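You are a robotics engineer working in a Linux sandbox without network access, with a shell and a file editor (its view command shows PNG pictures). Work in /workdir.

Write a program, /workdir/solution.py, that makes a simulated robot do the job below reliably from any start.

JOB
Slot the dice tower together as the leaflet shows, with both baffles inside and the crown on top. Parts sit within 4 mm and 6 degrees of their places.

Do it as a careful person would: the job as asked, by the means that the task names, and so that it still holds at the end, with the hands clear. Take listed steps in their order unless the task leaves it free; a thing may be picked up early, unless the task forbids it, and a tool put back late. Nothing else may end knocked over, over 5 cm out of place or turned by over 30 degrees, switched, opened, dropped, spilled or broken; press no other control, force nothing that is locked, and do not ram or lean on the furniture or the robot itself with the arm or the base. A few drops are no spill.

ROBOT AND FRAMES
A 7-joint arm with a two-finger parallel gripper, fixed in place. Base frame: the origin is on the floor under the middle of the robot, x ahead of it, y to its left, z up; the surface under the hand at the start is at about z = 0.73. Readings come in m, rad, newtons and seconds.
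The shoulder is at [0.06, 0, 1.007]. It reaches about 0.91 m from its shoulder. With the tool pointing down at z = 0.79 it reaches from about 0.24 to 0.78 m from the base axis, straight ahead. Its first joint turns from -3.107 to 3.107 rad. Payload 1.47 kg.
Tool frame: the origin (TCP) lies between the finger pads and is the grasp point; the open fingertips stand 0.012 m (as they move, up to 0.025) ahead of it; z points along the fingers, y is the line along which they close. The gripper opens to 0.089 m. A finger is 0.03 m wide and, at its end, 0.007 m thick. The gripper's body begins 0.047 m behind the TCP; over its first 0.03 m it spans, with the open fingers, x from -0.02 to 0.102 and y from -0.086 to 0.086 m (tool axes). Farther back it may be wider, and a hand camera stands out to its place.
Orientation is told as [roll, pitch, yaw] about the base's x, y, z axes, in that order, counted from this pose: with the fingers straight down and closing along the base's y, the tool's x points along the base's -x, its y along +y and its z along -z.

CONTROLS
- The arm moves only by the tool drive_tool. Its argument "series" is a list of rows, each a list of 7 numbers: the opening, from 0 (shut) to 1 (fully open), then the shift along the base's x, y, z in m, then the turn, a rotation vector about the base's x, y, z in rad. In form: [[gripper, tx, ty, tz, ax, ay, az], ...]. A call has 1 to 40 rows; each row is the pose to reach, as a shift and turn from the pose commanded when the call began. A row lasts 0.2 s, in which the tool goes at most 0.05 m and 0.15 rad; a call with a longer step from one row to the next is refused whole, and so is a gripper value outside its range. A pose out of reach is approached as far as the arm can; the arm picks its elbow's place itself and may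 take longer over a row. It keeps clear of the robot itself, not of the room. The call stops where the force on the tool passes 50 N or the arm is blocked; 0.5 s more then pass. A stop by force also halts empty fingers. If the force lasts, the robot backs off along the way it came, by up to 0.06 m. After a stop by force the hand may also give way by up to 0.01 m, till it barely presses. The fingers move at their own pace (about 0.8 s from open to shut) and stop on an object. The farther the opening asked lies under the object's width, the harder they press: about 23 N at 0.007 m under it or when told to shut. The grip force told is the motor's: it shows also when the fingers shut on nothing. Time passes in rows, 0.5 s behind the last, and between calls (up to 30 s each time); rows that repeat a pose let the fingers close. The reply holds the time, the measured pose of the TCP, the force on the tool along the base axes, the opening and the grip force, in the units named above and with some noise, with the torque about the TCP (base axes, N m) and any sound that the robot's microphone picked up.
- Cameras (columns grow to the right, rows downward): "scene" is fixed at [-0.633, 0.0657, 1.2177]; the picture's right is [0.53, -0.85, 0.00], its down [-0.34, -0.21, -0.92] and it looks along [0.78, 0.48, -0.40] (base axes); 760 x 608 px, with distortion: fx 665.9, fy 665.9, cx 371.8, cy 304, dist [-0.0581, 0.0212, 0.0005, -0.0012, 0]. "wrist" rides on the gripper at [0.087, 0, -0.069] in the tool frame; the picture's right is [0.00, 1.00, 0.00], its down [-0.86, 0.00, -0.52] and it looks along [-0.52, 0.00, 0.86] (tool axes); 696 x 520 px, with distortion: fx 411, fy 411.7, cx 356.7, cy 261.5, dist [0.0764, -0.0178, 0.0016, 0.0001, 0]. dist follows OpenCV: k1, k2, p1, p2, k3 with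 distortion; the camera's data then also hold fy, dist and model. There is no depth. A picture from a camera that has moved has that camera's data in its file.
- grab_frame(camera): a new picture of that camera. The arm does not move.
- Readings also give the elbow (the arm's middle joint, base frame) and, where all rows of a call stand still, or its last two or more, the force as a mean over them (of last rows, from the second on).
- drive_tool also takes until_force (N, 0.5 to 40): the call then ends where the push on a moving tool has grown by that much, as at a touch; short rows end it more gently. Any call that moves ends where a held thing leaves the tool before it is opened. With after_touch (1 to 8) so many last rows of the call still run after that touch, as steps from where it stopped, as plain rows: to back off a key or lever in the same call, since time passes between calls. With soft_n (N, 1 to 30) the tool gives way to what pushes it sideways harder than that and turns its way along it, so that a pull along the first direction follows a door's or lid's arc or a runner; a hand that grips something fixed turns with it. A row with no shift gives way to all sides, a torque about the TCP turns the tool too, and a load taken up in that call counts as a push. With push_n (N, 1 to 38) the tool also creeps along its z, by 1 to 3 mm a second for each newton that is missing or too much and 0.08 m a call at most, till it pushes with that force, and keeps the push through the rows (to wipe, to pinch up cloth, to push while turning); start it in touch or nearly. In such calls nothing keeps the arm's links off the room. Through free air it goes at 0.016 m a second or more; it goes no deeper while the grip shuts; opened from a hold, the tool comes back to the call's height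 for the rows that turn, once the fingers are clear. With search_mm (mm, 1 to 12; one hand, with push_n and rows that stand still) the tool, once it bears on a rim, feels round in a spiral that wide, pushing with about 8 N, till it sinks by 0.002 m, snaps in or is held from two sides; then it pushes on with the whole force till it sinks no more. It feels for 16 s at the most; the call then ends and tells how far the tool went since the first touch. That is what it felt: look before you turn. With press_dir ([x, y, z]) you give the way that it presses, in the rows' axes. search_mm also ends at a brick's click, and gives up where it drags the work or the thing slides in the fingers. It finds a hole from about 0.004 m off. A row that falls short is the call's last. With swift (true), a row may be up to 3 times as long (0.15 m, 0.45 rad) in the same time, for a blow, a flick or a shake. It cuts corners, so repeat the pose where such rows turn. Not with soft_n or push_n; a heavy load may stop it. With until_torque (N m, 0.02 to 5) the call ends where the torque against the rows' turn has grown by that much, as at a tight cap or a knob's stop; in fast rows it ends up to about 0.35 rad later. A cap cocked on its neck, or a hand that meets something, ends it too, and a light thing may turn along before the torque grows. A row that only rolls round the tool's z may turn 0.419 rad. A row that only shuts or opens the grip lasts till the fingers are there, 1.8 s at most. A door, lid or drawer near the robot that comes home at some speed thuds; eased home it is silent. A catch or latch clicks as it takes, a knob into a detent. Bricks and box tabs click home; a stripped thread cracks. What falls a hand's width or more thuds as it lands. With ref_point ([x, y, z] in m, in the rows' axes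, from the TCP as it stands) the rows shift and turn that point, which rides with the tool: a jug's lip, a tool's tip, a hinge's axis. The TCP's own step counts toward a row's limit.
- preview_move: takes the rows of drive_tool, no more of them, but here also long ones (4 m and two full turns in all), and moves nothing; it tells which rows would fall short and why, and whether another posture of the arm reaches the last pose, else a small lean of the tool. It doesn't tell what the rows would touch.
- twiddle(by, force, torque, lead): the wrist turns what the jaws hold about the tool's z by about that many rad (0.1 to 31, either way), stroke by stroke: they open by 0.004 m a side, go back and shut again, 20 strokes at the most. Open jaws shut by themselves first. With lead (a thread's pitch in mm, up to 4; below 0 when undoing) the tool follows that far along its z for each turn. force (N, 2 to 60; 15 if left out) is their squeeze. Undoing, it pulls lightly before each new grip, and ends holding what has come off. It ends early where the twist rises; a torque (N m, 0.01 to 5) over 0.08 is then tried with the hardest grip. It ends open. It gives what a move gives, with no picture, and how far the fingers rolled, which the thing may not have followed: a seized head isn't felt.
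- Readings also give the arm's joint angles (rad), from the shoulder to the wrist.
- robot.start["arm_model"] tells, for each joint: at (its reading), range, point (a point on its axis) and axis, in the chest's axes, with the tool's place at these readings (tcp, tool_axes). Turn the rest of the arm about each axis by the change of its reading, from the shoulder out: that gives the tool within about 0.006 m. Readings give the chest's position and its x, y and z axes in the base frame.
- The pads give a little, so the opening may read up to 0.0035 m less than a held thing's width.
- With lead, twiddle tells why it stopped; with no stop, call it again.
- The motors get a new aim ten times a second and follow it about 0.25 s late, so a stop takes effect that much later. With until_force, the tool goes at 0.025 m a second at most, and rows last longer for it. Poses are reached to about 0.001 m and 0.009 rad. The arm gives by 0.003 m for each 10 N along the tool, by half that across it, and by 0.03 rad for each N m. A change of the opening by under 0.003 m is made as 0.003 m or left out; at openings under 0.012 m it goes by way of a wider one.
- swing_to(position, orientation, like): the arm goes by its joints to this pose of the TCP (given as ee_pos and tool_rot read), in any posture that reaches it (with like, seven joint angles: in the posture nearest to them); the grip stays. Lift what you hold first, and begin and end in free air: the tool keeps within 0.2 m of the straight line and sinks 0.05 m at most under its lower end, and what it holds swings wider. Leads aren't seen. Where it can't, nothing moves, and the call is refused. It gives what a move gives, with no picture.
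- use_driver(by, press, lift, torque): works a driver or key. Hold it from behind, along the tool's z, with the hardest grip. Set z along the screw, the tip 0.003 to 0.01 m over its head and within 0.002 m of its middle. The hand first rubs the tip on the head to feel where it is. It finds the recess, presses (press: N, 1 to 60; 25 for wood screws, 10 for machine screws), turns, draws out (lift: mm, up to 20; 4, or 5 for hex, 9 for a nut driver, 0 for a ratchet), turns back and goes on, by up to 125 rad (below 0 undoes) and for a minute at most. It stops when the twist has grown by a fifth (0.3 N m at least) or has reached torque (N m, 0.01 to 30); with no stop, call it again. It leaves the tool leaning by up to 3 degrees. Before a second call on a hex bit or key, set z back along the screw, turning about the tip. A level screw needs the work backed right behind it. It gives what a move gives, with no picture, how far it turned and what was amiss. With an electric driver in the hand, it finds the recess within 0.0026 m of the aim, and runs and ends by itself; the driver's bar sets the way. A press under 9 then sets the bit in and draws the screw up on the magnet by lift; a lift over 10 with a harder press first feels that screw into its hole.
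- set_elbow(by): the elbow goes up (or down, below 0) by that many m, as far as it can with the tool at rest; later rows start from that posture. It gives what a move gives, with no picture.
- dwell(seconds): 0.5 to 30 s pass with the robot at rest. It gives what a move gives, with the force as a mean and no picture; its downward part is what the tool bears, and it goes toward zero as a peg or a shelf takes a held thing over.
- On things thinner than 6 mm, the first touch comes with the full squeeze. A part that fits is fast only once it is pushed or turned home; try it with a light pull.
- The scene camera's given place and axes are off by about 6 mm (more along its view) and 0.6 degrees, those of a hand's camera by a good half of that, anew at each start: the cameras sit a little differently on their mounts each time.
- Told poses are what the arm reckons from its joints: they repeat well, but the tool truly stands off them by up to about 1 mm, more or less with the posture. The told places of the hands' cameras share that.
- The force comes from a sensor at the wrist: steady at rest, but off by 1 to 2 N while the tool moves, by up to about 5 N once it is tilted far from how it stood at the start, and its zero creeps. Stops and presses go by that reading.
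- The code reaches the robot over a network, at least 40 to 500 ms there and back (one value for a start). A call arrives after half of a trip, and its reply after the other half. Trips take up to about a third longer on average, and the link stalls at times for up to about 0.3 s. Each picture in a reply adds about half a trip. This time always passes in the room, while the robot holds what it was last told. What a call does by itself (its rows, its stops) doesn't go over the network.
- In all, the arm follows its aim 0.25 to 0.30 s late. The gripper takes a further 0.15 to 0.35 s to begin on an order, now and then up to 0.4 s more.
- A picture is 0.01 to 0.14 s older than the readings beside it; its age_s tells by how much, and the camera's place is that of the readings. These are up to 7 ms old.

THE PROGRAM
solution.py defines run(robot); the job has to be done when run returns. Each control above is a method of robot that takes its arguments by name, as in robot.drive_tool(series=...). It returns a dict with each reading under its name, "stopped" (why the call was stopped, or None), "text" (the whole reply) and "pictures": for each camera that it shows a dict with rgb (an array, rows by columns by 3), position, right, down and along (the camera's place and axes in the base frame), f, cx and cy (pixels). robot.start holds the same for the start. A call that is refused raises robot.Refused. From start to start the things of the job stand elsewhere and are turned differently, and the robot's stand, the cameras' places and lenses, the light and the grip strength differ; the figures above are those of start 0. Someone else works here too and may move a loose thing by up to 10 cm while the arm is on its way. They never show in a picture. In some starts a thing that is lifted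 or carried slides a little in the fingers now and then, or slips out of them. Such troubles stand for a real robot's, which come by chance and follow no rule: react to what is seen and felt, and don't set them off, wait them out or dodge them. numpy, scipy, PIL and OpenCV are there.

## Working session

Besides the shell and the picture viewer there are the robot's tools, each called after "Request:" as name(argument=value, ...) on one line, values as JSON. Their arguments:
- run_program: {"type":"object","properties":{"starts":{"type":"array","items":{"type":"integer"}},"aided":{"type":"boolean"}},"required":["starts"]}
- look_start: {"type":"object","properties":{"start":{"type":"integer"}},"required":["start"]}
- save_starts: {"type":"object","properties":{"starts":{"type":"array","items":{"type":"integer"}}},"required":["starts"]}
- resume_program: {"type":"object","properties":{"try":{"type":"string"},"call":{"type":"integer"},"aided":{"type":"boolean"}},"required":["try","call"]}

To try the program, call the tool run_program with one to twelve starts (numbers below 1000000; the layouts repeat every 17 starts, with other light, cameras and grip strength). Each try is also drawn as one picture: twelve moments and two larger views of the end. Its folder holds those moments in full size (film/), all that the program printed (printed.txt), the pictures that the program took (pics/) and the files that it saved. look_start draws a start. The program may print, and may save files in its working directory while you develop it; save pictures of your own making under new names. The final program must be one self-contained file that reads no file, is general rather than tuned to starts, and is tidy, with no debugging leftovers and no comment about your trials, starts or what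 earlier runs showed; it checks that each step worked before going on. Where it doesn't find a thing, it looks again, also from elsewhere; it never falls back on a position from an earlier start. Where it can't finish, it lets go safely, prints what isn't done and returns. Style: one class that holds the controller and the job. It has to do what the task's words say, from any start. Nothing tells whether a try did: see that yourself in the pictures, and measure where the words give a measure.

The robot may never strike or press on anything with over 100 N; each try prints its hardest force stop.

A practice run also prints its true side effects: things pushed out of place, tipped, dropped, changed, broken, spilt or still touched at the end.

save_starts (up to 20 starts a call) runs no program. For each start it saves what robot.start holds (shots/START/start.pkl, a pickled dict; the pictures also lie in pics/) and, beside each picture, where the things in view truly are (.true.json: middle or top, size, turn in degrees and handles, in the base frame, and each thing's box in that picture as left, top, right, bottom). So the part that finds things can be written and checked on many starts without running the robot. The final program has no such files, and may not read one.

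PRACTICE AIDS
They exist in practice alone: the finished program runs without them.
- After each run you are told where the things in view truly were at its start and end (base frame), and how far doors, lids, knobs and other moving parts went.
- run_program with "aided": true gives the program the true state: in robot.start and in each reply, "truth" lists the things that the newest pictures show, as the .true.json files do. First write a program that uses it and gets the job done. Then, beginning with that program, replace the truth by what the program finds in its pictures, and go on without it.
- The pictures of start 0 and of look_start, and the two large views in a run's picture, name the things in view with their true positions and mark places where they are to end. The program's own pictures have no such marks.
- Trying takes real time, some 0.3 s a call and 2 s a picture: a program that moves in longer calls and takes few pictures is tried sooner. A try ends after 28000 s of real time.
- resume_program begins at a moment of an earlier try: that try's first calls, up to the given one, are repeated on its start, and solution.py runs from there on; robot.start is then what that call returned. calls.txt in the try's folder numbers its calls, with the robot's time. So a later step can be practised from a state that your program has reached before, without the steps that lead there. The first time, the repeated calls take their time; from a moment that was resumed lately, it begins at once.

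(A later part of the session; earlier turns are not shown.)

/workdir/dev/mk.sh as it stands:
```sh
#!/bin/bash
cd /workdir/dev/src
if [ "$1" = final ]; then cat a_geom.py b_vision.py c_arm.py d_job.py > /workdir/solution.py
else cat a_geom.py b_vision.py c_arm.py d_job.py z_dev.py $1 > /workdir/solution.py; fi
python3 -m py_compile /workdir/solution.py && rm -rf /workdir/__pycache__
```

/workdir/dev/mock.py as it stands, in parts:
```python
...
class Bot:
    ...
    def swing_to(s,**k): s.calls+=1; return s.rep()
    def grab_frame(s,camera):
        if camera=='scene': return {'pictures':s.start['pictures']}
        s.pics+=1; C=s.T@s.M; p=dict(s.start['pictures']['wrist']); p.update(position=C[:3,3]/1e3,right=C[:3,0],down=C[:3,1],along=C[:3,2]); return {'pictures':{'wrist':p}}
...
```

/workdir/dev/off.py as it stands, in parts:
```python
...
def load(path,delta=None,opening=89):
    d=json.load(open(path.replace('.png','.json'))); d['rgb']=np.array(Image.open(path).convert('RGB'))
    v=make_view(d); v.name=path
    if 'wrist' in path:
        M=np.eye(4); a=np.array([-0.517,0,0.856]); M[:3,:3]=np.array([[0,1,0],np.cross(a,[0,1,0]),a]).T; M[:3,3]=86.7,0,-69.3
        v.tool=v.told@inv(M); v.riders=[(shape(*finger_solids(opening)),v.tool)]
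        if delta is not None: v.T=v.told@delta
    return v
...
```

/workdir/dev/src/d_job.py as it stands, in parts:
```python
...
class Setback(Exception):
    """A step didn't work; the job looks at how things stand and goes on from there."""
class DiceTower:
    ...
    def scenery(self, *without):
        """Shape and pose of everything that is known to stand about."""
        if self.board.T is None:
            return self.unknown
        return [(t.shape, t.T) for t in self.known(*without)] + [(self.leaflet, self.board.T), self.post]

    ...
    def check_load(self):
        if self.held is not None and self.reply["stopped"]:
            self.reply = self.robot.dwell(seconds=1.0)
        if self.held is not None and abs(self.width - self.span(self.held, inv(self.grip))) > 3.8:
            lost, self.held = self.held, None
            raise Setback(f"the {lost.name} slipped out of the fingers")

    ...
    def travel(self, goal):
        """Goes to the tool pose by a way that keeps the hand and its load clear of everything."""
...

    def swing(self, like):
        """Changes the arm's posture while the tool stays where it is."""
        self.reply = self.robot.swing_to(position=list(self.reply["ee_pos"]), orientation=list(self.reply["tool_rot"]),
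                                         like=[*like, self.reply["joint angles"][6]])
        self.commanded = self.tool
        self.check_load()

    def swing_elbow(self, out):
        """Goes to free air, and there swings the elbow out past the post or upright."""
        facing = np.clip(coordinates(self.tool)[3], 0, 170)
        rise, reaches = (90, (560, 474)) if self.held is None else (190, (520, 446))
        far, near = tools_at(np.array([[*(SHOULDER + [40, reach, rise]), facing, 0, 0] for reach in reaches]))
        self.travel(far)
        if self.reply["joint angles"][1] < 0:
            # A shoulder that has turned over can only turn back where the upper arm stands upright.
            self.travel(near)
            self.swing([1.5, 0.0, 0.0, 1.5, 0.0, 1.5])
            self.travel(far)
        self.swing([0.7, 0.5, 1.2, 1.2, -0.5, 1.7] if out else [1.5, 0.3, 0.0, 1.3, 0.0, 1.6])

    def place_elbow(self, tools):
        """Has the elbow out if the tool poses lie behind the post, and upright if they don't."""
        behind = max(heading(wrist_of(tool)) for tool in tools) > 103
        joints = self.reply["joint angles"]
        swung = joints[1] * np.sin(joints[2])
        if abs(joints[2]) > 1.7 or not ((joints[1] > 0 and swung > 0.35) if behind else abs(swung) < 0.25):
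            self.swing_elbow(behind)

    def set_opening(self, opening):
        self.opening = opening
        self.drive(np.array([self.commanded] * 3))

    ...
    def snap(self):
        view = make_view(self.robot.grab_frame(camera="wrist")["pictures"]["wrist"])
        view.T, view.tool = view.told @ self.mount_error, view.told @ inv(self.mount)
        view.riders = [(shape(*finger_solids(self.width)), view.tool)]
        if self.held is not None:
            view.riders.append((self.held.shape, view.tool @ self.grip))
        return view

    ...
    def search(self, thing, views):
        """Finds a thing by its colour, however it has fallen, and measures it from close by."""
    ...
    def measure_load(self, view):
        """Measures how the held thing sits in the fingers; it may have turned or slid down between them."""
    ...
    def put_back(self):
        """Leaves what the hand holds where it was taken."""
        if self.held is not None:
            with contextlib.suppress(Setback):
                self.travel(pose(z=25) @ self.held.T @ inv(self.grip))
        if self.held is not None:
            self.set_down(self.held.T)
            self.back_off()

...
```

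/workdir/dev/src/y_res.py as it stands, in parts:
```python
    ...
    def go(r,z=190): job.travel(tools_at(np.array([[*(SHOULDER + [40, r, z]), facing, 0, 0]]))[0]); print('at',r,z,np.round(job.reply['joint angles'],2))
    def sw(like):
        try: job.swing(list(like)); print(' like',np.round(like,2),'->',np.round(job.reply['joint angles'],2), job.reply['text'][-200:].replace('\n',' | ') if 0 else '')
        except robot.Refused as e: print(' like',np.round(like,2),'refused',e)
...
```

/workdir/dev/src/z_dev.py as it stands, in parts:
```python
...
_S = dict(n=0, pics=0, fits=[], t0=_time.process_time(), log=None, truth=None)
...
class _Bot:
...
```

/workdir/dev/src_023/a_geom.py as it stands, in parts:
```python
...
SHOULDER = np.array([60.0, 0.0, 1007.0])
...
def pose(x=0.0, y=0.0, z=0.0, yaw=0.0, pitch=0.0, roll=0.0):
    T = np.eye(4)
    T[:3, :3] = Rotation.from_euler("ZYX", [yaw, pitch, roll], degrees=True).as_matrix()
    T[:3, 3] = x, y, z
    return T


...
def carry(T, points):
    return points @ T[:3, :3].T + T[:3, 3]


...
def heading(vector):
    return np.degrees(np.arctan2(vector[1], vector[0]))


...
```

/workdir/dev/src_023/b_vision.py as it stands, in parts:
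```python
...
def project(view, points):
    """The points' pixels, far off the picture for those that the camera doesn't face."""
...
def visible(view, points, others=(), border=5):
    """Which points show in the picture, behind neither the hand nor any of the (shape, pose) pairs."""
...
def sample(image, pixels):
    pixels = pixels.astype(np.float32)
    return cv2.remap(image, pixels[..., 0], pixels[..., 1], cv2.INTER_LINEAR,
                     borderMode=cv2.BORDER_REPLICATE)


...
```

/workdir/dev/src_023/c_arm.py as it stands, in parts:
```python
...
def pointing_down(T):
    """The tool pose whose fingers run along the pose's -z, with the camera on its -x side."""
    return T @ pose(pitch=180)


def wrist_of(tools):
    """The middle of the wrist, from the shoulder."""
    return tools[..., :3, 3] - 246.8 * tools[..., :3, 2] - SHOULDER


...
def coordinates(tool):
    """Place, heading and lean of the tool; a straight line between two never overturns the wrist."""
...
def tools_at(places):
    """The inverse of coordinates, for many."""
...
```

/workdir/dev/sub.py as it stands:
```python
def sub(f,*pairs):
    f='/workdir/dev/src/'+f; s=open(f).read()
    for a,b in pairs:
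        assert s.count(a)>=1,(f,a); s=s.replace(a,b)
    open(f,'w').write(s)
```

```bash
cd /workdir/dev; head -20 ../runs/028_start66/printed.txt; cat > jk.py <<'E'
import glob,re,json,sys
for run in sorted(glob.glob('/workdir/runs/*')):
    try: L=open(run+'/log.txt').read().split('\n')
    except Exception: continue
    prev=None
    for l in L:
        m=re.search(r'#(\d+) t(\d+) .* J(\[.*?\])',l)
        if m:
            J=json.loads(m.group(3).replace(' ',','))
            if 'swing_to' in l and prev and (abs(J[0]-prev[0])>1.1 or prev[1]<0) and '028' not in run and '027' not in run: print(run.split('/')[-1],m.group(1),prev,'->',J,int(m.group(2))-t)
            prev=J; t=int(m.group(2))
        elif 'REFUSED swing' in l and '_start66' not in run: print(run.split('/')[-1],prev,'refused')
E
python3 jk.py; grep -A22 "#221 " ../runs/025_start65/log.txt | grep "#" | cut -c1-150
```

```text
at 476 190 [-1.06 -0.14  2.45  1.23  0.1   1.8  -0.6 ]
 like [1.5  0.12 0.   1.3  0.   1.7 ] refused it found no way there; nothing moved
at 520 190 [-1.18 -0.37  2.42  0.97  0.25  1.88 -0.66]
 like [1.5 0.3 0.  1.3 0.  1.6] refused it found no way there; nothing moved
 like [ 0.7  0.5  1.2  1.2 -0.5  1.7] refused it found no way there; nothing moved
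 like [1.5 0.3 0.  1.3 0.  1.6] refused it found no way there; nothing moved
at 476 190 [-1.   -0.14  2.39  1.24  0.1   1.8  -0.6 ]
 like [-1.4  -0.15  2.9   1.3   0.    1.7 ] -> [-1.31 -0.12  2.75  1.24  0.05  1.79 -0.56] 
at 526 190 [-1.3  -0.38  2.57  0.91  0.22  1.9  -0.64]
at 476 190 [-1.13 -0.13  2.54  1.24  0.08  1.79 -0.59]
 like [1.5  0.12 0.   1.4  0.   1.6 ] refused it found no way there; nothing moved
at 476 190 [-1.13 -0.14  2.54  1.22  0.08  1.8  -0.59]
 like [-0.9 -0.5  2.1  1.3  0.5  1.7] -> [-0.66 -0.28  1.88  1.22  0.27  1.83 -0.72] 
at 526 190 [-1.04 -0.52  2.01  0.88  0.51  1.97 -0.78]
at 476 190 [-0.64 -0.28  1.84  1.23  0.28  1.83 -0.73]
 like [1.5  0.12 0.   1.4  0.   1.6 ] refused it found no way there; nothing moved
at 476 190 [-0.64 -0.28  1.84  1.23  0.28  1.83 -0.73]
 like [-0.4 -0.7  1.6  1.3  0.5  1.7] refused it found no way there; nothing moved
at 526 190 [-1.04 -0.53  2.    0.88  0.53  1.97 -0.78]
at 476 190 [-0.64 -0.28  1.85  1.23  0.28  1.83 -0.73]
013_start20 212 [-0.9, -0.5, 2.1, 1.2, 0.4, 1.6, 0.9] -> [1.5, 0.3, 0.0, 1.3, -0.0, 1.6, 1.1] 4
014_start25 27 [-0.9, -0.5, 2.1, 1.2, 0.4, 1.6, 1.2] -> [1.6, 0.3, -0.1, 1.3, 0.0, 1.6, 1.5] 4
014_start25 200 [-0.9, -0.5, 2.1, 1.2, 0.4, 1.6, 0.9] -> [1.5, 0.3, 0.0, 1.3, -0.0, 1.6, 1.1] 3
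014_start31 263 [2.1, 0.4, -0.9, 1.2, 0.3, 1.6, 0.9] -> [0.9, 0.4, 0.8, 1.2, -0.3, 1.6, 1.3] 3
014_start32 31 [-1.0, -0.4, 2.2, 1.2, 0.4, 1.6, 1.0] -> [1.5, 0.3, 0.0, 1.3, -0.0, 1.6, 1.2] 4
014_start33 218 [-1.0, -0.5, 2.1, 1.2, 0.4, 1.6, 0.8] -> [1.5, 0.3, -0.0, 1.3, 0.0, 1.6, 1.0] 3
015_start31 218 [-1.0, -0.5, 2.1, 1.2, 0.4, 1.6, 0.9] -> [1.5, 0.3, 0.0, 1.2, -0.0, 1.6, 1.1] 4
015_start32 27 [-0.9, -0.5, 2.1, 1.2, 0.4, 1.6, 1.2] -> [1.6, 0.3, -0.1, 1.3, 0.0, 1.6, 1.5] 4
015_start32 221 [-1.0, -0.5, 2.1, 1.2, 0.4, 1.6, 0.9] -> [1.5, 0.3, 0.0, 1.2, 0.0, 1.6, 1.1] 4
016_start25 27 [-0.9, -0.5, 2.1, 1.2, 0.4, 1.6, 1.3] -> [1.6, 0.3, -0.1, 1.3, 0.0, 1.6, 1.5] 4
016_start25 349 [-1.0, -0.5, 2.2, 1.2, 0.4, 1.6, 0.9] -> [1.5, 0.3, 0.0, 1.3, -0.0, 1.6, 1.1] 4
016_start25 413 [-0.9, -0.5, 2.1, 1.2, 0.4, 1.6, 0.9] -> [1.5, 0.3, 0.0, 1.2, 0.0, 1.6, 1.1] 3
017_start25 27 [-0.9, -0.5, 2.1, 1.2, 0.4, 1.6, 1.3] -> [1.6, 0.3, -0.1, 1.3, 0.0, 1.6, 1.5] 4
018_start30 332 [-1.0, -0.5, 2.2, 1.2, 0.4, 1.6, 1.3] -> [0.9, 0.4, 0.9, 1.2, -0.3, 1.6, 1.7] 3
022_start37 55 [-0.9, -0.5, 2.1, 1.2, 0.4, 1.6, 1.2] -> [0.9, 0.4, 0.8, 1.3, -0.3, 1.6, 1.7] 3
022_start42 247 [-0.9, -0.5, 2.1, 1.2, 0.4, 1.6, 0.8] -> [1.5, 0.3, 0.0, 1.3, 0.0, 1.6, 1.1] 4
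022_start48 205 [-0.9, -0.5, 2.1, 1.2, 0.4, 1.6, 0.9] -> [1.5, 0.3, 0.0, 1.3, -0.0, 1.6, 1.1] 3
025_start65 226 [-1.0, -0.5, 2.2, 1.2, 0.4, 1.6, 0.9] -> [1.5, 0.3, 0.0, 1.3, -0.0, 1.6, 1.1] 3
025_start67 261 [-1.0, -0.5, 2.1, 1.2, 0.4, 1.6, 0.8] -> [1.5, 0.3, -0.0, 1.3, 0.0, 1.6, 1.0] 3
025_start71 213 [-0.9, -0.5, 2.1, 1.2, 0.4, 1.6, 0.9] -> [1.5, 0.3, -0.0, 1.3, 0.0, 1.6, 1.1] 4
  #221 t587 31  [192.7 452.9 1036.3] F[0.0 0.7 0.5] w15.8 J[-0.7 0.3 2.1 2.0 -0.1 1.1 2.4] sw71  
  #223 t592 20  [232.3 569.1 1036.6] F[-0.2 1.0 0.6] w15.8 J[-1.5 -0.7 2.3 1.0 0.6 1.8 0.6] sw-61  
  #225 t595 7  [100.1 560.0 1097.0] F[-0.2 1.4 0.7] w15.8 J[-1.0 -0.5 2.2 1.2 0.4 1.6 0.9] sw-64  
  #226 t598 swing_to  [99.9 560.3 1096.7] F[0.2 1.4 0.9] w15.8 J[1.5 0.3 0.0 1.3 -0.0 1.6 1.1] sw1  
  #227 t600 3  [99.9 560.1 1096.8] F[0.1 1.1 0.7] w15.8 J[1.5 0.3 0.0 1.3 -0.0 1.6 1.1] sw1  
  #228 t606 27  [296.2 458.9 914.9] F[-0.5 1.2 0.6] w15.8 J[1.3 0.2 -0.2 1.9 0.1 1.0 2.7] sw-12  
```

```bash
cd /workdir/dev; python3 - <<'E'
s=open('src/y_res.py').read()
i=s.index('    go(476)')
s=s[:i]+'''    U=[1.5, 0.3, 0.0, 1.3, 0.0, 1.6]
    print('facing',facing)
    for facing in (60,20,170):
        go(560,90); sw(U)
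        if job.reply['joint angles'][1]>0: break
    else:
        facing=116
        go(560,90)
        job.held=None; job.set_opening(40)
        sw(U)
'''
open('src/y_res.py','w').write(s)
E
./mk.sh y_res.py
```

```text
(no output)
```

Request:
resume_program(try="025_start66", call=160)

```text
start 66: the program ran to its end; ended at 444 s after 10 calls; force stops 0; side effects: none; picture: runs/029_start66/film.png
truly, at the start (base frame, m): dice tower base middle [0.05, 0.501, 0.772], turned -168.0 degrees; slotted side wall middle [-0.158, 0.539, 0.844], turned -1.0 degrees; slotted side wall middle [0.272, 0.531, 0.844], turned -1.0 degrees; yellow baffle middle [-0.161, 0.357, 0.76], turned -1.0 degrees; yellow baffle middle [0.269, 0.35, 0.76], turned -1.0 degrees; blue end panel middle [-0.159, 0.469, 0.832], turned -1.0 degrees; red end panel middle [0.27, 0.462, 0.806], turned -1.0 degrees; tower crown middle [0.114, 0.326, 0.755], turned 49.0 degrees; red mailer left front ear middle [0.562, 0.311, 0.731], turned to -0.0 degrees (shut 90.0, open 0.0); red mailer left inner wall middle [0.476, 0.402, 0.731], turned to 0.0 degrees (shut 90.0, open 0.0); red mailer left wall top middle [0.513, 0.402, 0.731], turned to 0.0 degrees (shut 90.0, open 0.0); red mailer left outer wall middle [0.551, 0.402, 0.731], turned to -0.0 degrees (shut 90.0, open 0.0); red mailer front wall middle [0.683, 0.31, 0.731], turned to 0.0 degrees (shut 90.0, open 0.0); red mailer left back ear middle [0.562, 0.494, 0.731], turned to 0.0 degrees (shut 90.0, open 0.0); red mailer middle [0.683, 0.403, 0.731], turned 0.0 degrees; blue card deck middle [0.458, 0.58, 0.739], turned 4.0 degrees
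truly, at the end (base frame, m): dice tower base middle [0.074, 0.51, 0.772], turned 165.0 degrees; slotted side wall middle [0.117, 0.459, 0.856], turned 165.0 degrees; slotted side wall middle [0.137, 0.533, 0.856], turned 165.0 degrees; yellow baffle middle [0.056, 0.602, 0.742], turned -21.0 degrees; yellow baffle middle [0.139, 0.493, 0.887], turned 165.0 degrees; blue end panel middle [-0.159, 0.469, 0.832], turned -1.0 degrees; red end panel middle [0.271, 0.462, 0.806], turned -1.0 degrees; tower crown middle [0.114, 0.326, 0.755], turned 49.0 degrees; dice tower leaflet middle [0.118, 0.794, 0.863], turned -1.0 degrees; green felt board middle [0.056, 0.455, 0.742], turned -1.0 degrees
truly, parts that move: red mailer left front ear turns from 90 (shut) to 0 (open) degrees: -0 at the start, -0 to -0 on the way, -0 at the end; red mailer left inner wall turns from 90 (shut) to 0 (open) degrees: 0 at the start, 0 to 0 on the way, 0 at the end; red mailer left wall top turns from 90 (shut) to 0 (open) degrees: 0 at the start, 0 to 0 on the way, 0 at the end; red mailer left outer wall turns from 90 (shut) to 0 (open) degrees: -0 at the start, -0 to -0 on the way, -0 at the end; red mailer front wall turns from 90 (shut) to 0 (open) degrees: 0 at the start, 0 to 0 on the way, 0 at the end; red mailer left back ear turns from 90 (shut) to 0 (open) degrees: 0 at the start, 0 to 0 on the way, 0 at the end
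facing 115.77097279837632
at 560 90 [-1.07 -0.41  2.34  1.25  0.29  1.59  0.28]
 like [1.5 0.3 0.  1.3 0.  1.6] refused it found no way there; nothing moved
at 560 90 [-1.   -0.44  2.23  1.25  0.34  1.61  0.94]
 like [1.5 0.3 0.  1.3 0.  1.6] refused it found no way there; nothing moved
at 560 90 [-1.24 -0.35  2.6   1.26  0.18  1.57 -1.57]
 like [1.5 0.3 0.  1.3 0.  1.6] refused it found no way there; nothing moved
at 560 90 [-1.1  -0.39  2.41  1.26  0.26  1.58 -0.68]
 like [1.5 0.3 0.  1.3 0.  1.6] -> [ 1.47  0.32  0.04  1.26 -0.02  1.56 -0.52]
```

```bash
cd /workdir/dev; python3 - <<'E'
s=open('src/y_res.py').read()
i=s.index('    U=[')
s=s[:i]+'''    U=[1.5, 0.3, 0.0, 1.0, 0.0, 1.9]
    def fix():
        go(380)
        sw([0.3, 0.6, 1.4, 1.7, -0.5, 1.7] if job.reply['joint angles'][1]>0 else [1.5,-0.3,0,1.7,0,1.7])
        go(520); sw(U)
    go(520); fix()
    sw([0.7, 0.5, 1.2, 1.2, -0.5, 1.7])
    for like in ([-1.3,0.3,2.8],[-0.8,0.3,2.2],[-0.5,0.35,1.9]):
        print('---')
        sw([0.7, 0.5, 1.2, 1.2, -0.5, 1.7]); go(380); sw(like+[1.7,0,1.7]); go(520)
        if job.reply['joint angles'][1]<0: fix()
'''
open('src/y_res.py','w').write(s)
E
./mk.sh y_res.py
```

```text
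(no output)
```

Request:
resume_program(try="025_start66", call=160)

```text
start 66: the program ran to its end; ended at 462 s after 31 calls; force stops 0; side effects: dt baffle0 is still touched; picture: runs/030_start66/film.png
truly, at the start (base frame, m): dice tower base middle [0.05, 0.501, 0.772], turned -168.0 degrees; slotted side wall middle [-0.158, 0.539, 0.844], turned -1.0 degrees; slotted side wall middle [0.272, 0.531, 0.844], turned -1.0 degrees; yellow baffle middle [-0.161, 0.357, 0.76], turned -1.0 degrees; yellow baffle middle [0.269, 0.35, 0.76], turned -1.0 degrees; blue end panel middle [-0.159, 0.469, 0.832], turned -1.0 degrees; red end panel middle [0.27, 0.462, 0.806], turned -1.0 degrees; tower crown middle [0.114, 0.326, 0.755], turned 49.0 degrees; red mailer left front ear middle [0.562, 0.311, 0.731], turned to -0.0 degrees (shut 90.0, open 0.0); red mailer left inner wall middle [0.476, 0.402, 0.731], turned to 0.0 degrees (shut 90.0, open 0.0); red mailer left wall top middle [0.513, 0.402, 0.731], turned to 0.0 degrees (shut 90.0, open 0.0); red mailer left outer wall middle [0.551, 0.402, 0.731], turned to -0.0 degrees (shut 90.0, open 0.0); red mailer front wall middle [0.683, 0.31, 0.731], turned to 0.0 degrees (shut 90.0, open 0.0); red mailer left back ear middle [0.562, 0.494, 0.731], turned to 0.0 degrees (shut 90.0, open 0.0); red mailer middle [0.683, 0.403, 0.731], turned 0.0 degrees; blue card deck middle [0.458, 0.58, 0.739], turned 4.0 degrees
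truly, at the end (base frame, m): dice tower base middle [0.074, 0.51, 0.772], turned 165.0 degrees; slotted side wall middle [0.117, 0.458, 0.856], turned 165.0 degrees; slotted side wall middle [0.138, 0.534, 0.856], turned 165.0 degrees; yellow baffle middle [0.1, 0.52, 1.166], turned -154.0 degrees; yellow baffle middle [0.139, 0.493, 0.887], turned 165.0 degrees; blue end panel middle [-0.159, 0.469, 0.832], turned -1.0 degrees; red end panel middle [0.271, 0.462, 0.806], turned -1.0 degrees; tower crown middle [0.114, 0.326, 0.755], turned 49.0 degrees
truly, parts that move: red mailer left front ear turns from 90 (shut) to 0 (open) degrees: -0 at the start, -0 to -0 on the way, -0 at the end; red mailer left inner wall turns from 90 (shut) to 0 (open) degrees: 0 at the start, 0 to 0 on the way, 0 at the end; red mailer left wall top turns from 90 (shut) to 0 (open) degrees: 0 at the start, 0 to 0 on the way, 0 at the end; red mailer left outer wall turns from 90 (shut) to 0 (open) degrees: -0 at the start, -0 to -0 on the way, -0 at the end; red mailer front wall turns from 90 (shut) to 0 (open) degrees: 0 at the start, 0 to 0 on the way, 0 at the end; red mailer left back ear turns from 90 (shut) to 0 (open) degrees: 0 at the start, 0 to 0 on the way, 0 at the end
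at 520 190 [-1.21 -0.37  2.46  0.95  0.24  1.89 -0.66]
at 380 190 [-0.98  0.28  2.6   1.62 -0.15  1.77 -0.41]
 like [ 0.3  0.6  1.4  1.7 -0.5  1.7] refused it found no way there; nothing moved
at 520 190 [-1.2  -0.37  2.45  0.96  0.24  1.88 -0.66]
 like [1.5 0.3 0.  1.  0.  1.9] refused it found no way there; nothing moved
 like [ 0.7  0.5  1.2  1.2 -0.5  1.7] refused it found no way there; nothing moved
---
 like [ 0.7  0.5  1.2  1.2 -0.5  1.7] refused it found no way there; nothing moved
at 380 190 [-0.96  0.29  2.58  1.61 -0.15  1.77 -0.4 ]
 like [-1.3  0.3  2.8  1.7  0.   1.7] -> [-1.12  0.26  2.7   1.61 -0.11  1.76 -0.45] 
at 520 190 [-1.23 -0.36  2.51  0.96  0.22  1.88 -0.65]
at 380 190 [-1.04  0.27  2.65  1.61 -0.13  1.77 -0.43]
 like [ 0.3  0.6  1.4  1.7 -0.5  1.7] refused it found no way there; nothing moved
at 520 190 [-1.24 -0.36  2.51  0.96  0.22  1.88 -0.65]
 like [1.5 0.3 0.  1.  0.  1.9] refused it found no way there; nothing moved
---
 like [ 0.7  0.5  1.2  1.2 -0.5  1.7] refused it found no way there; nothing moved
at 380 190 [-1.02  0.28  2.63  1.61 -0.14  1.77 -0.42]
 like [-0.8  0.3  2.2  1.7  0.   1.7] -> [-0.7   0.35  2.41  1.61 -0.23  1.79 -0.32] 
at 520 190 [-1.03 -0.45  2.12  0.95  0.4   1.92 -0.74]
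at 380 190 [-0.62  0.38  2.37  1.61 -0.26  1.8  -0.3 ]
 like [ 0.3  0.6  1.4  1.7 -0.5  1.7] refused it found no way there; nothing moved
at 520 190 [-1.01 -0.47  2.06  0.94  0.44  1.93 -0.76]
 like [1.5 0.3 0.  1.  0.  1.9] refused it found no way there; nothing moved
---
 like [ 0.7  0.5  1.2  1.2 -0.5  1.7] refused it found no way there; nothing moved
at 380 190 [-0.51  0.42  2.31  1.6  -0.31  1.82 -0.25]
 like [-0.5   0.35  1.9   1.7   0.    1.7 ] -> [-0.51  0.42  2.31  1.6  -0.31  1.82 -0.25] 
at 520 190 [-0.99 -0.5   1.97  0.93  0.5   1.95 -0.79]
at 380 190 [-0.42  0.46  2.27  1.6  -0.36  1.83 -0.21]
 like [ 0.3  0.6  1.4  1.7 -0.5  1.7] refused it found no way there; nothing moved
at 520 190 [-0.99 -0.52  1.96  0.92  0.51  1.96 -0.8 ]
 like [1.5 0.3 0.  1.  0.  1.9] refused it found no way there; nothing moved
```

```bash
cat /workdir/runs/030_start66/printed.txt
```

```text
at 520 190 [-1.21 -0.37  2.46  0.95  0.24  1.89 -0.66]
at 380 190 [-0.98  0.28  2.6   1.62 -0.15  1.77 -0.41]
 like [ 0.3  0.6  1.4  1.7 -0.5  1.7] refused it found no way there; nothing moved
at 520 190 [-1.2  -0.37  2.45  0.96  0.24  1.88 -0.66]
 like [1.5 0.3 0.  1.  0.  1.9] refused it found no way there; nothing moved
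 like [ 0.7  0.5  1.2  1.2 -0.5  1.7] refused it found no way there; nothing moved
---
 like [ 0.7  0.5  1.2  1.2 -0.5  1.7] refused it found no way there; nothing moved
at 380 190 [-0.96  0.29  2.58  1.61 -0.15  1.77 -0.4 ]
 like [-1.3  0.3  2.8  1.7  0.   1.7] -> [-1.12  0.26  2.7   1.61 -0.11  1.76 -0.45] 
at 520 190 [-1.23 -0.36  2.51  0.96  0.22  1.88 -0.65]
at 380 190 [-1.04  0.27  2.65  1.61 -0.13  1.77 -0.43]
 like [ 0.3  0.6  1.4  1.7 -0.5  1.7] refused it found no way there; nothing moved
at 520 190 [-1.24 -0.36  2.51  0.96  0.22  1.88 -0.65]
 like [1.5 0.3 0.  1.  0.  1.9] refused it found no way there; nothing moved
---
 like [ 0.7  0.5  1.2  1.2 -0.5  1.7] refused it found no way there; nothing moved
at 380 190 [-1.02  0.28  2.63  1.61 -0.14  1.77 -0.42]
 like [-0.8  0.3  2.2  1.7  0.   1.7] -> [-0.7   0.35  2.41  1.61 -0.23  1.79 -0.32] 
at 520 190 [-1.03 -0.45  2.12  0.95  0.4   1.92 -0.74]
at 380 190 [-0.62  0.38  2.37  1.61 -0.26  1.8  -0.3 ]
 like [ 0.3  0.6  1.4  1.7 -0.5  1.7] refused it found no way there; nothing moved
at 520 190 [-1.01 -0.47  2.06  0.94  0.44  1.93 -0.76]
 like [1.5 0.3 0.  1.  0.  1.9] refused it found no way there; nothing moved
---
 like [ 0.7  0.5  1.2  1.2 -0.5  1.7] refused it found no way there; nothing moved
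at 380 190 [-0.51  0.42  2.31  1.6  -0.31  1.82 -0.25]
 like [-0.5   0.35  1.9   1.7   0.    1.7 ] -> [-0.51  0.42  2.31  1.6  -0.31  1.82 -0.25] 
at 520 190 [-0.99 -0.5   1.97  0.93  0.5   1.95 -0.79]
at 380 190 [-0.42  0.46  2.27  1.6  -0.36  1.83 -0.21]
 like [ 0.3  0.6  1.4  1.7 -0.5  1.7] refused it found no way there; nothing moved
at 520 190 [-0.99 -0.52  1.96  0.92  0.51  1.96 -0.8 ]
 like [1.5 0.3 0.  1.  0.  1.9] refused it found no way there; nothing moved
```

```bash
cd /workdir/dev; python3 - <<'E'
from sub import sub
s=open('src/d_job.py').read()
i=s.index('    def swing(self, like):'); j=s.index('    def place_elbow')
s=s[:i]+'''    def swing_elbow(self, out):
        """Goes to free air, and there swings the elbow out past the post or upright."""
        facing = np.clip(coordinates(self.tool)[3], 0, 170)
        spot = SHOULDER + ([40, 560, 90] if self.held is None else [40, 520, 190])
        self.travel(tools_at(np.array([[*spot, facing, 0, 0]]))[0])
        like = [0.7, 0.5, 1.2, 1.2, -0.5, 1.7] if out else [1.5, 0.3, 0.0, 1.3, 0.0, 1.6]
        try:
            self.reply = self.robot.swing_to(position=list(self.reply["ee_pos"]),
                                             orientation=list(self.reply["tool_rot"]),
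                                             like=[*like, self.reply["joint angles"][6]])
        except self.robot.Refused:
            # Wide swings need an empty hand.
            self.put_back()
            raise
        self.commanded = self.tool
        self.check_load()

'''+s[j:]
open('src/d_job.py','w').write(s)
sub('d_job.py',('''                self.travel(pose(z=25) @ self.held.T @ inv(self.grip))
''','''                self.travel(pose(z=25) @ self.held.T @ inv(self.grip))
                self.measure_load(self.snap())
'''))
E
grep -n "MOST_SETBACKS" src/*.py; grep -n "def board_shape" -A14 src/a_geom.py; grep -A25 "^> put_back" ../runs/025_start66/log.txt | head -14 | cut -c1-200;  ./mk.sh
```

```text
src/a_geom.py:24:MOST_SETBACKS = 14
src/d_job.py:858:        for self.setbacks in range(MOST_SETBACKS):
src/y_drop.py:3:DROPS=__DROPS__; SEED=__SEED__; MOST_SETBACKS=20
203:def board_shape():
204-    return shape(block(-300, 300, -180, 180, -9, 0), block(-275, -155, -155, 95, 0, 16),
205-                 block(155, 275, -155, 95, 0, 16))
206-
207-
208-def fingertip(opening):
209-    """How far the fingertips stand ahead of the tool's origin."""
210-    return 26 - 13 * (opening / 89) ** 2
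211-
212-
213-def finger_solids(opening):
214-    pad, tip = opening / 2, fingertip(opening)
215-    links = ((16, pad, pad + 7, tip - 39, tip), (16, pad + 7, pad + 15, tip - 39, tip - 11),
216-             (16, pad + 2, pad + 21, -50, tip - 39), (8, pad + 21, pad + 31, -50, tip - 48),
217-             (8, pad + 31, 55 + pad * 0.7, -62, tip - 58))
> put_back cpu 56
  #170 t429 21  [-94.7 401.7 961.4] F[0.0 -0.1 -0.9] w5.9 J[-0.7 0.1 2.7 2.2 -0.1 1.1 -1.6] sw17  
  #171 t435 21  [-161.3 357.8 807.3] F[-0.3 -0.2 -1.0] w5.9 J[0.9 0.4 1.2 2.4 -0.6 0.7 -2.1] sw109  
> set_down cpu 57
  #172 t437 5 8 [-161.2 357.7 787.1] F[-0.2 0.5 -1.2] w5.9 J[0.9 0.4 1.1 2.4 -0.7 0.7 -2.1] sw116  
     arrived [-0.32, 0.06, 0.36, -0.04, -0.12, 0.05]
  #173 t438 5 8 [-161.1 358.0 783.1] F[0.1 -0.1 -0.5] w5.9 J[1.0 0.5 1.1 2.4 -0.7 0.7 -2.1] sw118 stopped in row 5: the force on the tool changed by as much as was asked; the commanded pose now lies o
  #174 t440 dwell  [-161.2 358.0 783.1] F[0.0 0.0 -0.7] w5.9 J[1.0 0.5 1.1 2.4 -0.7 0.7 -2.1] sw118  
     NOT ARRIVED [-0.6, 0.06, -1.15, -0.04, -0.0, -0.01]
> let_go cpu 57
  #175 t442 3  [-161.2 358.0 783.1] F[-0.1 0.0 -0.7] w15.8 J[1.0 0.5 1.1 2.4 -0.7 0.7 -2.1] sw118  
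  #176 t445 15  [-161.6 357.9 848.2] F[-0.1 0.0 -0.8] w15.8 J[0.7 0.3 1.5 2.4 -0.5 0.8 -2.2] sw99  
> regroup cpu 57
> put_back cpu 57
```

Request:
run_program(starts=[66])

```text
start 66: the program ran to its end; ended at 1254 s after 461 calls; force stops 0; side effects: none; picture: runs/031_start66/film.png
truly, at the start (base frame, m): dice tower base middle [0.05, 0.501, 0.772], turned -168.0 degrees; slotted side wall middle [-0.158, 0.539, 0.844], turned -1.0 degrees; slotted side wall middle [0.272, 0.531, 0.844], turned -1.0 degrees; yellow baffle middle [-0.161, 0.357, 0.76], turned -1.0 degrees; yellow baffle middle [0.269, 0.35, 0.76], turned -1.0 degrees; blue end panel middle [-0.159, 0.469, 0.832], turned -1.0 degrees; red end panel middle [0.27, 0.462, 0.806], turned -1.0 degrees; tower crown middle [0.114, 0.326, 0.755], turned 49.0 degrees; red mailer left front ear middle [0.562, 0.311, 0.731], turned to -0.0 degrees (shut 90.0, open 0.0); red mailer left inner wall middle [0.476, 0.402, 0.731], turned to 0.0 degrees (shut 90.0, open 0.0); red mailer left wall top middle [0.513, 0.402, 0.731], turned to 0.0 degrees (shut 90.0, open 0.0); red mailer left outer wall middle [0.551, 0.402, 0.731], turned to -0.0 degrees (shut 90.0, open 0.0); red mailer front wall middle [0.683, 0.31, 0.731], turned to 0.0 degrees (shut 90.0, open 0.0); red mailer left back ear middle [0.562, 0.494, 0.731], turned to 0.0 degrees (shut 90.0, open 0.0); red mailer middle [0.683, 0.403, 0.731], turned 0.0 degrees; blue card deck middle [0.458, 0.58, 0.739], turned 4.0 degrees
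truly, at the end (base frame, m): dice tower base middle [0.074, 0.51, 0.772], turned 165.0 degrees; slotted side wall middle [0.118, 0.458, 0.856], turned 165.0 degrees; slotted side wall middle [0.138, 0.534, 0.856], turned 165.0 degrees; yellow baffle middle [0.116, 0.499, 0.839], turned -15.0 degrees; yellow baffle middle [0.139, 0.492, 0.887], turned 165.0 degrees; blue end panel middle [0.161, 0.486, 0.867], turned 165.0 degrees; red end panel middle [0.094, 0.504, 0.893], turned -15.0 degrees; tower crown middle [0.127, 0.497, 0.964], turned 165.0 degrees; green felt board middle [0.056, 0.455, 0.742], turned -1.0 degrees; dice tower leaflet middle [0.118, 0.794, 0.863], turned -1.0 degrees; blue card deck middle [0.458, 0.58, 0.739], turned 4.0 degrees; red mailer left inner wall middle [0.476, 0.402, 0.731], turned to 0.0 degrees (shut 90.0, open 0.0)
truly, parts that move: red mailer left front ear turns from 90 (shut) to 0 (open) degrees: -0 at the start, -0 to -0 on the way, -0 at the end; red mailer left inner wall turns from 90 (shut) to 0 (open) degrees: 0 at the start, 0 to 0 on the way, 0 at the end; red mailer left wall top turns from 90 (shut) to 0 (open) degrees: 0 at the start, 0 to 0 on the way, 0 at the end; red mailer left outer wall turns from 90 (shut) to 0 (open) degrees: -0 at the start, -0 to -0 on the way, -0 at the end; red mailer front wall turns from 90 (shut) to 0 (open) degrees: 0 at the start, 0 to 0 on the way, 0 at the end; red mailer left back ear turns from 90 (shut) to 0 (open) degrees: 0 at the start, 0 to 0 on the way, 0 at the end; red mailer left lid wing turns from 90 (shut) to 0 (open) degrees: 0 at the start, 0 to 0 on the way, 0 at the end
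Setback: the lower baffle slipped out of the fingers
Setback: the red end panel slipped out of the fingers
Setback: the red end panel wasn't found
The dice tower is complete.
cpu 223 calls 461 pics 140
```

```bash
cd /workdir/dev; python3 br.py 031; grep -n -B8 -A6 "SETBACK" ../runs/031_start66/log.txt | cut -c1-200 | head -70
```

```text
031_start66 SURVEY SET_DOWN |firsid off:first[0.3,-4.1,0.8] STRAIGHTENfirsid |secsid slide(-0,-3,0°) |uppbaf |lowbaf !!the lower baffle slipped out of the fingers!! PUT_BACK SURVEY SEARCHlowbaf |lowbaf |bluend weak:fit350 align second=0.44 off:first[0.7,-5.1,-0.1] STRAIGHTENfirsid |redend !!the red end panel slipped out of the fingers!! PUT_BACK SURVEY SEARCHredend !!the red end panel wasn't found!! PUT_BACK SURVEY SEARCHredend |redend weak:fit564 align second=0.44 off:second[1.0,4.0,0.8] STRAIGHTENsecsid |cro END 7 max 2.1 t1254
265-     arrived [0.82, -0.75, 0.03, -0.11, -0.23, -0.16]
266-  #167 t415 6 5 [-161.1 358.4 782.8] F[-0.2 -0.1 -0.5] w15.8 J[1.0 0.4 1.1 2.4 -0.7 0.7 -2.1] sw112  
267-     arrived [-0.36, 0.3, -0.27, -0.11, -0.23, -0.16]
268-  #168 t417 3  [-161.3 358.4 782.8] F[-0.8 -0.5 -0.8] w5.9 J[1.0 0.4 1.1 2.4 -0.7 0.7 -2.1] sw112  
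269-  #169 t420 10  [-161.5 358.6 812.9] F[-0.1 0.0 -1.0] w5.9 J[0.9 0.4 1.3 2.4 -0.6 0.7 -2.2] sw99  
270-     load fit180.. 89 83 49 48 30 38 34 38 82 change [0.1, -0.1, 0.0, 0.1, -0.1, 0.1] centre [-161.0, 358.0, 789.0]
271-  #172 t426 33  [-34.2 376.1 916.9] F[-0.2 -0.4 -1.0] w0.0 J[0.0 0.2 2.0 2.3 -0.5 1.2 -1.5] sw67 stopped in row 18: the held thing left the tool; the commanded pose is now the measured one stopped
272-  #173 t428 dwell  [-34.2 376.1 916.9] F[-0.1 -0.2 -0.8] w0.0 J[0.0 0.2 2.0 2.3 -0.5 1.2 -1.5] sw67  
273:!! SETBACK the lower baffle slipped out of the fingers
274-> regroup cpu 55
275-> put_back cpu 55
276-  #174 t430 3  [-34.2 376.1 916.9] F[-0.3 -0.2 -0.7] w9.9 J[0.0 0.2 2.0 2.3 -0.5 1.2 -1.5] sw67  
277-  #175 t433 12  [-48.0 379.5 964.8] F[-0.3 -0.4 -0.9] w9.9 J[0.1 0.3 2.0 2.1 -0.5 1.4 -1.5] sw75  
278-  #176 t436 14  [99.9 559.5 1096.8] F[-0.2 -0.3 -0.9] w9.9 J[0.8 0.5 1.1 1.2 -0.5 1.6 -1.2] sw77  
279-  #177 t438 swing_to  [99.7 559.5 1097.0] F[-0.3 -0.3 -1.3] w9.9 J[1.3 0.3 0.2 1.3 -0.1 1.6 -1.4] sw13  
--
504-     arrived [-0.2, -0.63, -0.23, 0.02, -0.07, 0.31]
505-  #307 t811 6 5 [270.7 462.6 850.0] F[-0.4 0.5 -0.5] w15.8 J[1.5 0.3 -0.4 2.1 0.2 0.8 2.6] sw-30  
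506-     arrived [-0.35, 0.47, 0.07, 0.02, -0.06, -0.21]
507-  #308 t812 3  [270.9 462.6 850.0] F[0.2 0.3 -0.4] w5.9 J[1.5 0.3 -0.4 2.1 0.2 0.8 2.6] sw-30  
508-  #309 t815 10  [271.0 463.0 880.0] F[-0.2 0.2 -1.1] w5.9 J[1.5 0.2 -0.4 2.0 0.1 0.9 2.6] sw-26  
509-     load fit365.. 86 82 59 55 47 43 41 44 88 change [-0.2, 0.5, 0.3, -0.1, -0.4, 0.1] centre [271.0, 463.0, 836.0]
510-  #312 t828 24  [257.9 482.5 950.0] F[-0.1 0.4 -0.7] w0.0 J[1.5 0.2 -0.3 1.9 0.1 1.1 1.9] sw-15 stopped in row 15: the held thing left the tool; the commanded pose is now the measured one stopped 
511-  #313 t829 dwell  [257.9 482.5 950.1] F[-0.3 0.2 -0.8] w0.0 J[1.5 0.2 -0.3 1.9 0.1 1.1 1.9] sw-15  
512:!! SETBACK the red end panel slipped out of the fingers
513-> regroup cpu 130
514-> put_back cpu 130
515-  #314 t831 3  [257.9 482.5 950.1] F[-0.4 0.3 -0.7] w9.9 J[1.5 0.2 -0.3 1.9 0.1 1.1 1.9] sw-15  
516-  #315 t834 12  [258.0 482.3 1000.7] F[-0.1 0.2 -0.7] w9.9 J[1.5 0.2 -0.3 1.8 0.0 1.2 1.9] sw-11  
517-  #316 t837 11  [99.9 560.0 1097.2] F[-0.3 0.1 -0.7] w9.9 J[1.6 0.3 -0.1 1.3 0.0 1.6 1.5] sw-5  
518-  #317 t838 swing_to  [99.2 560.1 1097.3] F[-0.2 0.4 -0.6] w9.9 J[1.5 0.3 0.0 1.3 -0.0 1.6 1.5] sw2  
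--
540-     guess red end panel fit420.. 15 -> None
541-  #338 t918 23  [181.2 449.4 1003.7] F[-0.2 0.0 -0.5] w88.8 J[1.0 -0.1 0.3 2.0 -0.0 1.1 -0.4] sw-6  
542-  #339 t923 22  [159.0 431.6 1004.3] F[0.0 0.1 -0.4] w88.8 J[1.2 -0.2 0.2 2.1 -0.1 1.1 -2.0] sw-9  
543-  #341 t930 27  [242.3 393.5 1004.7] F[0.0 0.0 -0.6] w88.8 J[0.9 -0.2 0.2 2.2 0.1 1.1 0.0] sw-16  
544-  #342 t936 27  [321.0 357.5 1003.8] F[-0.1 0.3 -0.6] w88.8 J[0.6 -0.2 0.2 2.1 0.2 1.1 1.9] sw-11  
545-     guess red end panel fit422.. 12 -> None
546-> search red end panel cpu 162
547-     guess red end panel fit424.. 21 21 13 15 14 23 14 18 25 11 -> None
548:!! SETBACK the red end panel wasn't found
549-> regroup cpu 167
550-> put_back cpu 167
551-  #344 t942 3  [320.9 357.5 1003.8] F[0.0 0.1 -0.5] w88.8 J[0.6 -0.2 0.2 2.1 0.2 1.1 1.9] sw-11  
552-  #345 t946 12  [324.1 350.4 1053.6] F[-0.3 -0.1 -0.5] w88.8 J[0.6 -0.2 0.2 2.0 0.2 1.3 1.9] sw-13  
553-  #346 t950 16  [99.4 560.0 1097.1] F[0.0 0.3 -0.6] w88.8 J[1.1 0.4 0.6 1.3 -0.2 1.6 1.6] sw36  
554-  #347 t951 swing_to  [98.7 559.9 1097.6] F[-0.2 0.1 -0.5] w88.8 J[1.5 0.3 0.0 1.3 -0.0 1.6 1.5] sw2  
```

```bash
cd /workdir/dev; cat > src/y_old.py <<'E'

def _pe(self, tools):
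    behind = max(heading(wrist_of(tool)) for tool in tools) > 103
    joints = self.reply["joint angles"]
    swung = joints[1] * np.sin(joints[2])
    if (self.setbacks and abs(joints[2]) > 1.7) or not ((joints[1] > 0 and swung > 0.35) if behind else abs(swung) < 0.25):
        self.swing_elbow(behind)
DiceTower.place_elbow=_pe
E
./mk.sh y_old.py
```

```text
(no output)
```

Request:
run_program(starts=[66])

```text
start 66: the program ran to its end; ended at 758 s after 296 calls; force stops 0; side effects: none; picture: runs/032_start66/film.png
truly, at the start (base frame, m): dice tower base middle [0.05, 0.501, 0.772], turned -168.0 degrees; slotted side wall middle [-0.158, 0.539, 0.844], turned -1.0 degrees; slotted side wall middle [0.272, 0.531, 0.844], turned -1.0 degrees; yellow baffle middle [-0.161, 0.357, 0.76], turned -1.0 degrees; yellow baffle middle [0.269, 0.35, 0.76], turned -1.0 degrees; blue end panel middle [-0.159, 0.469, 0.832], turned -1.0 degrees; red end panel middle [0.27, 0.462, 0.806], turned -1.0 degrees; tower crown middle [0.114, 0.326, 0.755], turned 49.0 degrees; red mailer left front ear middle [0.562, 0.311, 0.731], turned to -0.0 degrees (shut 90.0, open 0.0); red mailer left inner wall middle [0.476, 0.402, 0.731], turned to 0.0 degrees (shut 90.0, open 0.0); red mailer left wall top middle [0.513, 0.402, 0.731], turned to 0.0 degrees (shut 90.0, open 0.0); red mailer left outer wall middle [0.551, 0.402, 0.731], turned to -0.0 degrees (shut 90.0, open 0.0); red mailer front wall middle [0.683, 0.31, 0.731], turned to 0.0 degrees (shut 90.0, open 0.0); red mailer left back ear middle [0.562, 0.494, 0.731], turned to 0.0 degrees (shut 90.0, open 0.0); red mailer middle [0.683, 0.403, 0.731], turned 0.0 degrees; blue card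 deck middle [0.458, 0.58, 0.739], turned 4.0 degrees
truly, at the end (base frame, m): dice tower base middle [0.075, 0.511, 0.772], turned 165.0 degrees; slotted side wall middle [0.117, 0.458, 0.856], turned 165.0 degrees; slotted side wall middle [0.138, 0.533, 0.856], turned 165.0 degrees; yellow baffle middle [0.116, 0.499, 0.839], turned 165.0 degrees; yellow baffle middle [0.139, 0.492, 0.887], turned 165.0 degrees; blue end panel middle [0.162, 0.486, 0.867], turned 165.0 degrees; red end panel middle [0.094, 0.504, 0.893], turned 165.0 degrees; tower crown middle [0.128, 0.496, 0.964], turned 165.0 degrees; green felt board middle [0.056, 0.455, 0.742], turned -1.0 degrees; dice tower leaflet middle [0.118, 0.794, 0.863], turned -1.0 degrees; blue card deck middle [0.458, 0.58, 0.739], turned 4.0 degrees; red mailer left inner wall middle [0.476, 0.402, 0.731], turned to 0.0 degrees (shut 90.0, open 0.0)
truly, parts that move: red mailer left front ear turns from 90 (shut) to 0 (open) degrees: -0 at the start, -0 to -0 on the way, -0 at the end; red mailer left inner wall turns from 90 (shut) to 0 (open) degrees: 0 at the start, 0 to 0 on the way, 0 at the end; red mailer left wall top turns from 90 (shut) to 0 (open) degrees: 0 at the start, 0 to 0 on the way, 0 at the end; red mailer left outer wall turns from 90 (shut) to 0 (open) degrees: -0 at the start, -0 to -0 on the way, -0 at the end; red mailer front wall turns from 90 (shut) to 0 (open) degrees: 0 at the start, 0 to 0 on the way, 0 at the end; red mailer left back ear turns from 90 (shut) to 0 (open) degrees: 0 at the start, 0 to 0 on the way, 0 at the end; red mailer left lid wing turns from 90 (shut) to 0 (open) degrees: 0 at the start, 0 to 0 on the way, 0 at the end
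The dice tower is complete.
cpu 87 calls 296 pics 90
```

```bash
cd /workdir/dev; ./mk.sh; python3 br.py 032; grep -n -B5 -A26 "SETBACK" ../runs/032_start66/log.txt | cut -c1-200 | head -70
```

```text
032_start66 SURVEY SET_DOWN |firsid |secsid |uppbaf |lowbaf |bluend off:second[0.9,4.3,0.3] STRAIGHTENsecsid |redend |cro off:second[1.5,2.6,0.6] off:red[2.7,-0.4,1.0] END 7 max 2.7 t758
```

```bash
cd /workdir/dev; python3 - <<'E'
import pickle,numpy as np
st=pickle.load(open('../runs/025_start66/states.pkl','rb'))[0]
f=pickle.load(open('../runs/025_start66/fits.pkl','rb'))
L=lambda T: None if T is None else np.round(T,6).tolist()
things={k:(L(T),p,L(s)) for k,(T,p,s) in st['things'].items()}
things={k:(T,bool(p),s) for k,(T,p,s) in things.items()}
open('src/y_res.py','w').write(f'''
def run(robot):
    first=robot.start
    pic=robot.grab_frame(camera='wrist')
    bot=_Bot(robot); bot.start=dict(first,pictures=pic['pictures'])
    job=_S['job']=DiceTower(bot)
    _S['names']={{id(t.shape):t.name for t in (job.board,job.base,*job.parts)}}; _S['names'][id(job.leaflet)]='leaflet'
    things={things!r}
    for t in (job.board,job.base,*job.parts):
        T,p,s=things[t.name]; t.T=np.array(T); t.placed=p
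        if s is not None: t.seat=np.array(s)
    job.tower=np.array({L(st['tower'])}); job.mount_error=np.array({L(f['err'])})
    job.opening=0; job.held=job.parts[3]; job.grip=inv(pointing_down(pose(0,0,3,180)))
    _su=DiceTower.survey; _rf=DiceTower.refit
    def su(self):
        if self.rack_colour is None:
            views=[self.snap()]
            racks = carry(self.board.T, np.array([[[x, y, 16] for x in (-175, 175) for y in range(-140, 60, 10)]]))
            self.rack_colour=np.median(np.vstack([sample(view.rgb, project(view, racks))[0][visible(view, racks[0], self.scenery())] for view in views]),axis=0); print(self.rack_colour)
        _su(self)
    DiceTower.survey=su
    _as=DiceTower.assemble
    def first(self):
        DiceTower.assemble=_as
        raise Setback('held up')
    DiceTower.assemble=first
    job.run()
''')
E
./mk.sh y_res.py
```

```text
(no output)
```

Request:
resume_program(try="025_start66", call=159)

```text
start 66: the program ran to its end; ended at 1258 s after 281 calls; force stops 0; side effects: none; picture: runs/033_start66/film.png
truly, at the start (base frame, m): dice tower base middle [0.05, 0.501, 0.772], turned -168.0 degrees; slotted side wall middle [-0.158, 0.539, 0.844], turned -1.0 degrees; slotted side wall middle [0.272, 0.531, 0.844], turned -1.0 degrees; yellow baffle middle [-0.161, 0.357, 0.76], turned -1.0 degrees; yellow baffle middle [0.269, 0.35, 0.76], turned -1.0 degrees; blue end panel middle [-0.159, 0.469, 0.832], turned -1.0 degrees; red end panel middle [0.27, 0.462, 0.806], turned -1.0 degrees; tower crown middle [0.114, 0.326, 0.755], turned 49.0 degrees; red mailer left front ear middle [0.562, 0.311, 0.731], turned to -0.0 degrees (shut 90.0, open 0.0); red mailer left inner wall middle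 [0.476, 0.402, 0.731], turned to 0.0 degrees (shut 90.0, open 0.0); red mailer left wall top middle [0.513, 0.402, 0.731], turned to 0.0 degrees (shut 90.0, open 0.0); red mailer left outer wall middle [0.551, 0.402, 0.731], turned to -0.0 degrees (shut 90.0, open 0.0); red mailer front wall middle [0.683, 0.31, 0.731], turned to 0.0 degrees (shut 90.0, open 0.0); red mailer left back ear middle [0.562, 0.494, 0.731], turned to 0.0 degrees (shut 90.0, open 0.0); red mailer middle [0.683, 0.403, 0.731], turned 0.0 degrees; blue card deck middle [0.458, 0.58, 0.739], turned 4.0 degrees
truly, at the end (base frame, m): dice tower base middle [0.074, 0.509, 0.772], turned 165.0 degrees; slotted side wall middle [0.117, 0.457, 0.856], turned 165.0 degrees; slotted side wall middle [0.137, 0.533, 0.856], turned 165.0 degrees; yellow baffle middle [0.115, 0.498, 0.839], turned -15.0 degrees; yellow baffle middle [0.139, 0.492, 0.887], turned 165.0 degrees; blue end panel middle [0.161, 0.486, 0.867], turned 165.0 degrees; red end panel middle [0.094, 0.503, 0.893], turned 165.0 degrees; tower crown middle [0.128, 0.496, 0.964], turned 165.0 degrees; green felt board middle [0.055, 0.455, 0.742], turned -1.0 degrees; dice tower leaflet middle [0.118, 0.794, 0.863], turned -1.0 degrees; blue card deck middle [0.458, 0.58, 0.739], turned 4.0 degrees; red mailer left inner wall middle [0.476, 0.402, 0.731], turned to 0.0 degrees (shut 90.0, open 0.0)
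truly, parts that move: red mailer left front ear turns from 90 (shut) to 0 (open) degrees: -0 at the start, -0 to -0 on the way, -0 at the end; red mailer left inner wall turns from 90 (shut) to 0 (open) degrees: 0 at the start, 0 to 0 on the way, 0 at the end; red mailer left wall top turns from 90 (shut) to 0 (open) degrees: 0 at the start, 0 to 0 on the way, 0 at the end; red mailer left outer wall turns from 90 (shut) to 0 (open) degrees: -0 at the start, -0 to -0 on the way, -0 at the end; red mailer front wall turns from 90 (shut) to 0 (open) degrees: 0 at the start, 0 to 0 on the way, 0 at the end; red mailer left back ear turns from 90 (shut) to 0 (open) degrees: 0 at the start, 0 to 0 on the way, 0 at the end; red mailer left lid wing turns from 90 (shut) to 0 (open) degrees: 0 at the start, 0 to 0 on the way, 0 at the end
Setback: held up
Setback: it found no way there; nothing moved
[167.  159.5 151.5]
Setback: the blue end panel slipped out of the fingers
The dice tower is complete.
```

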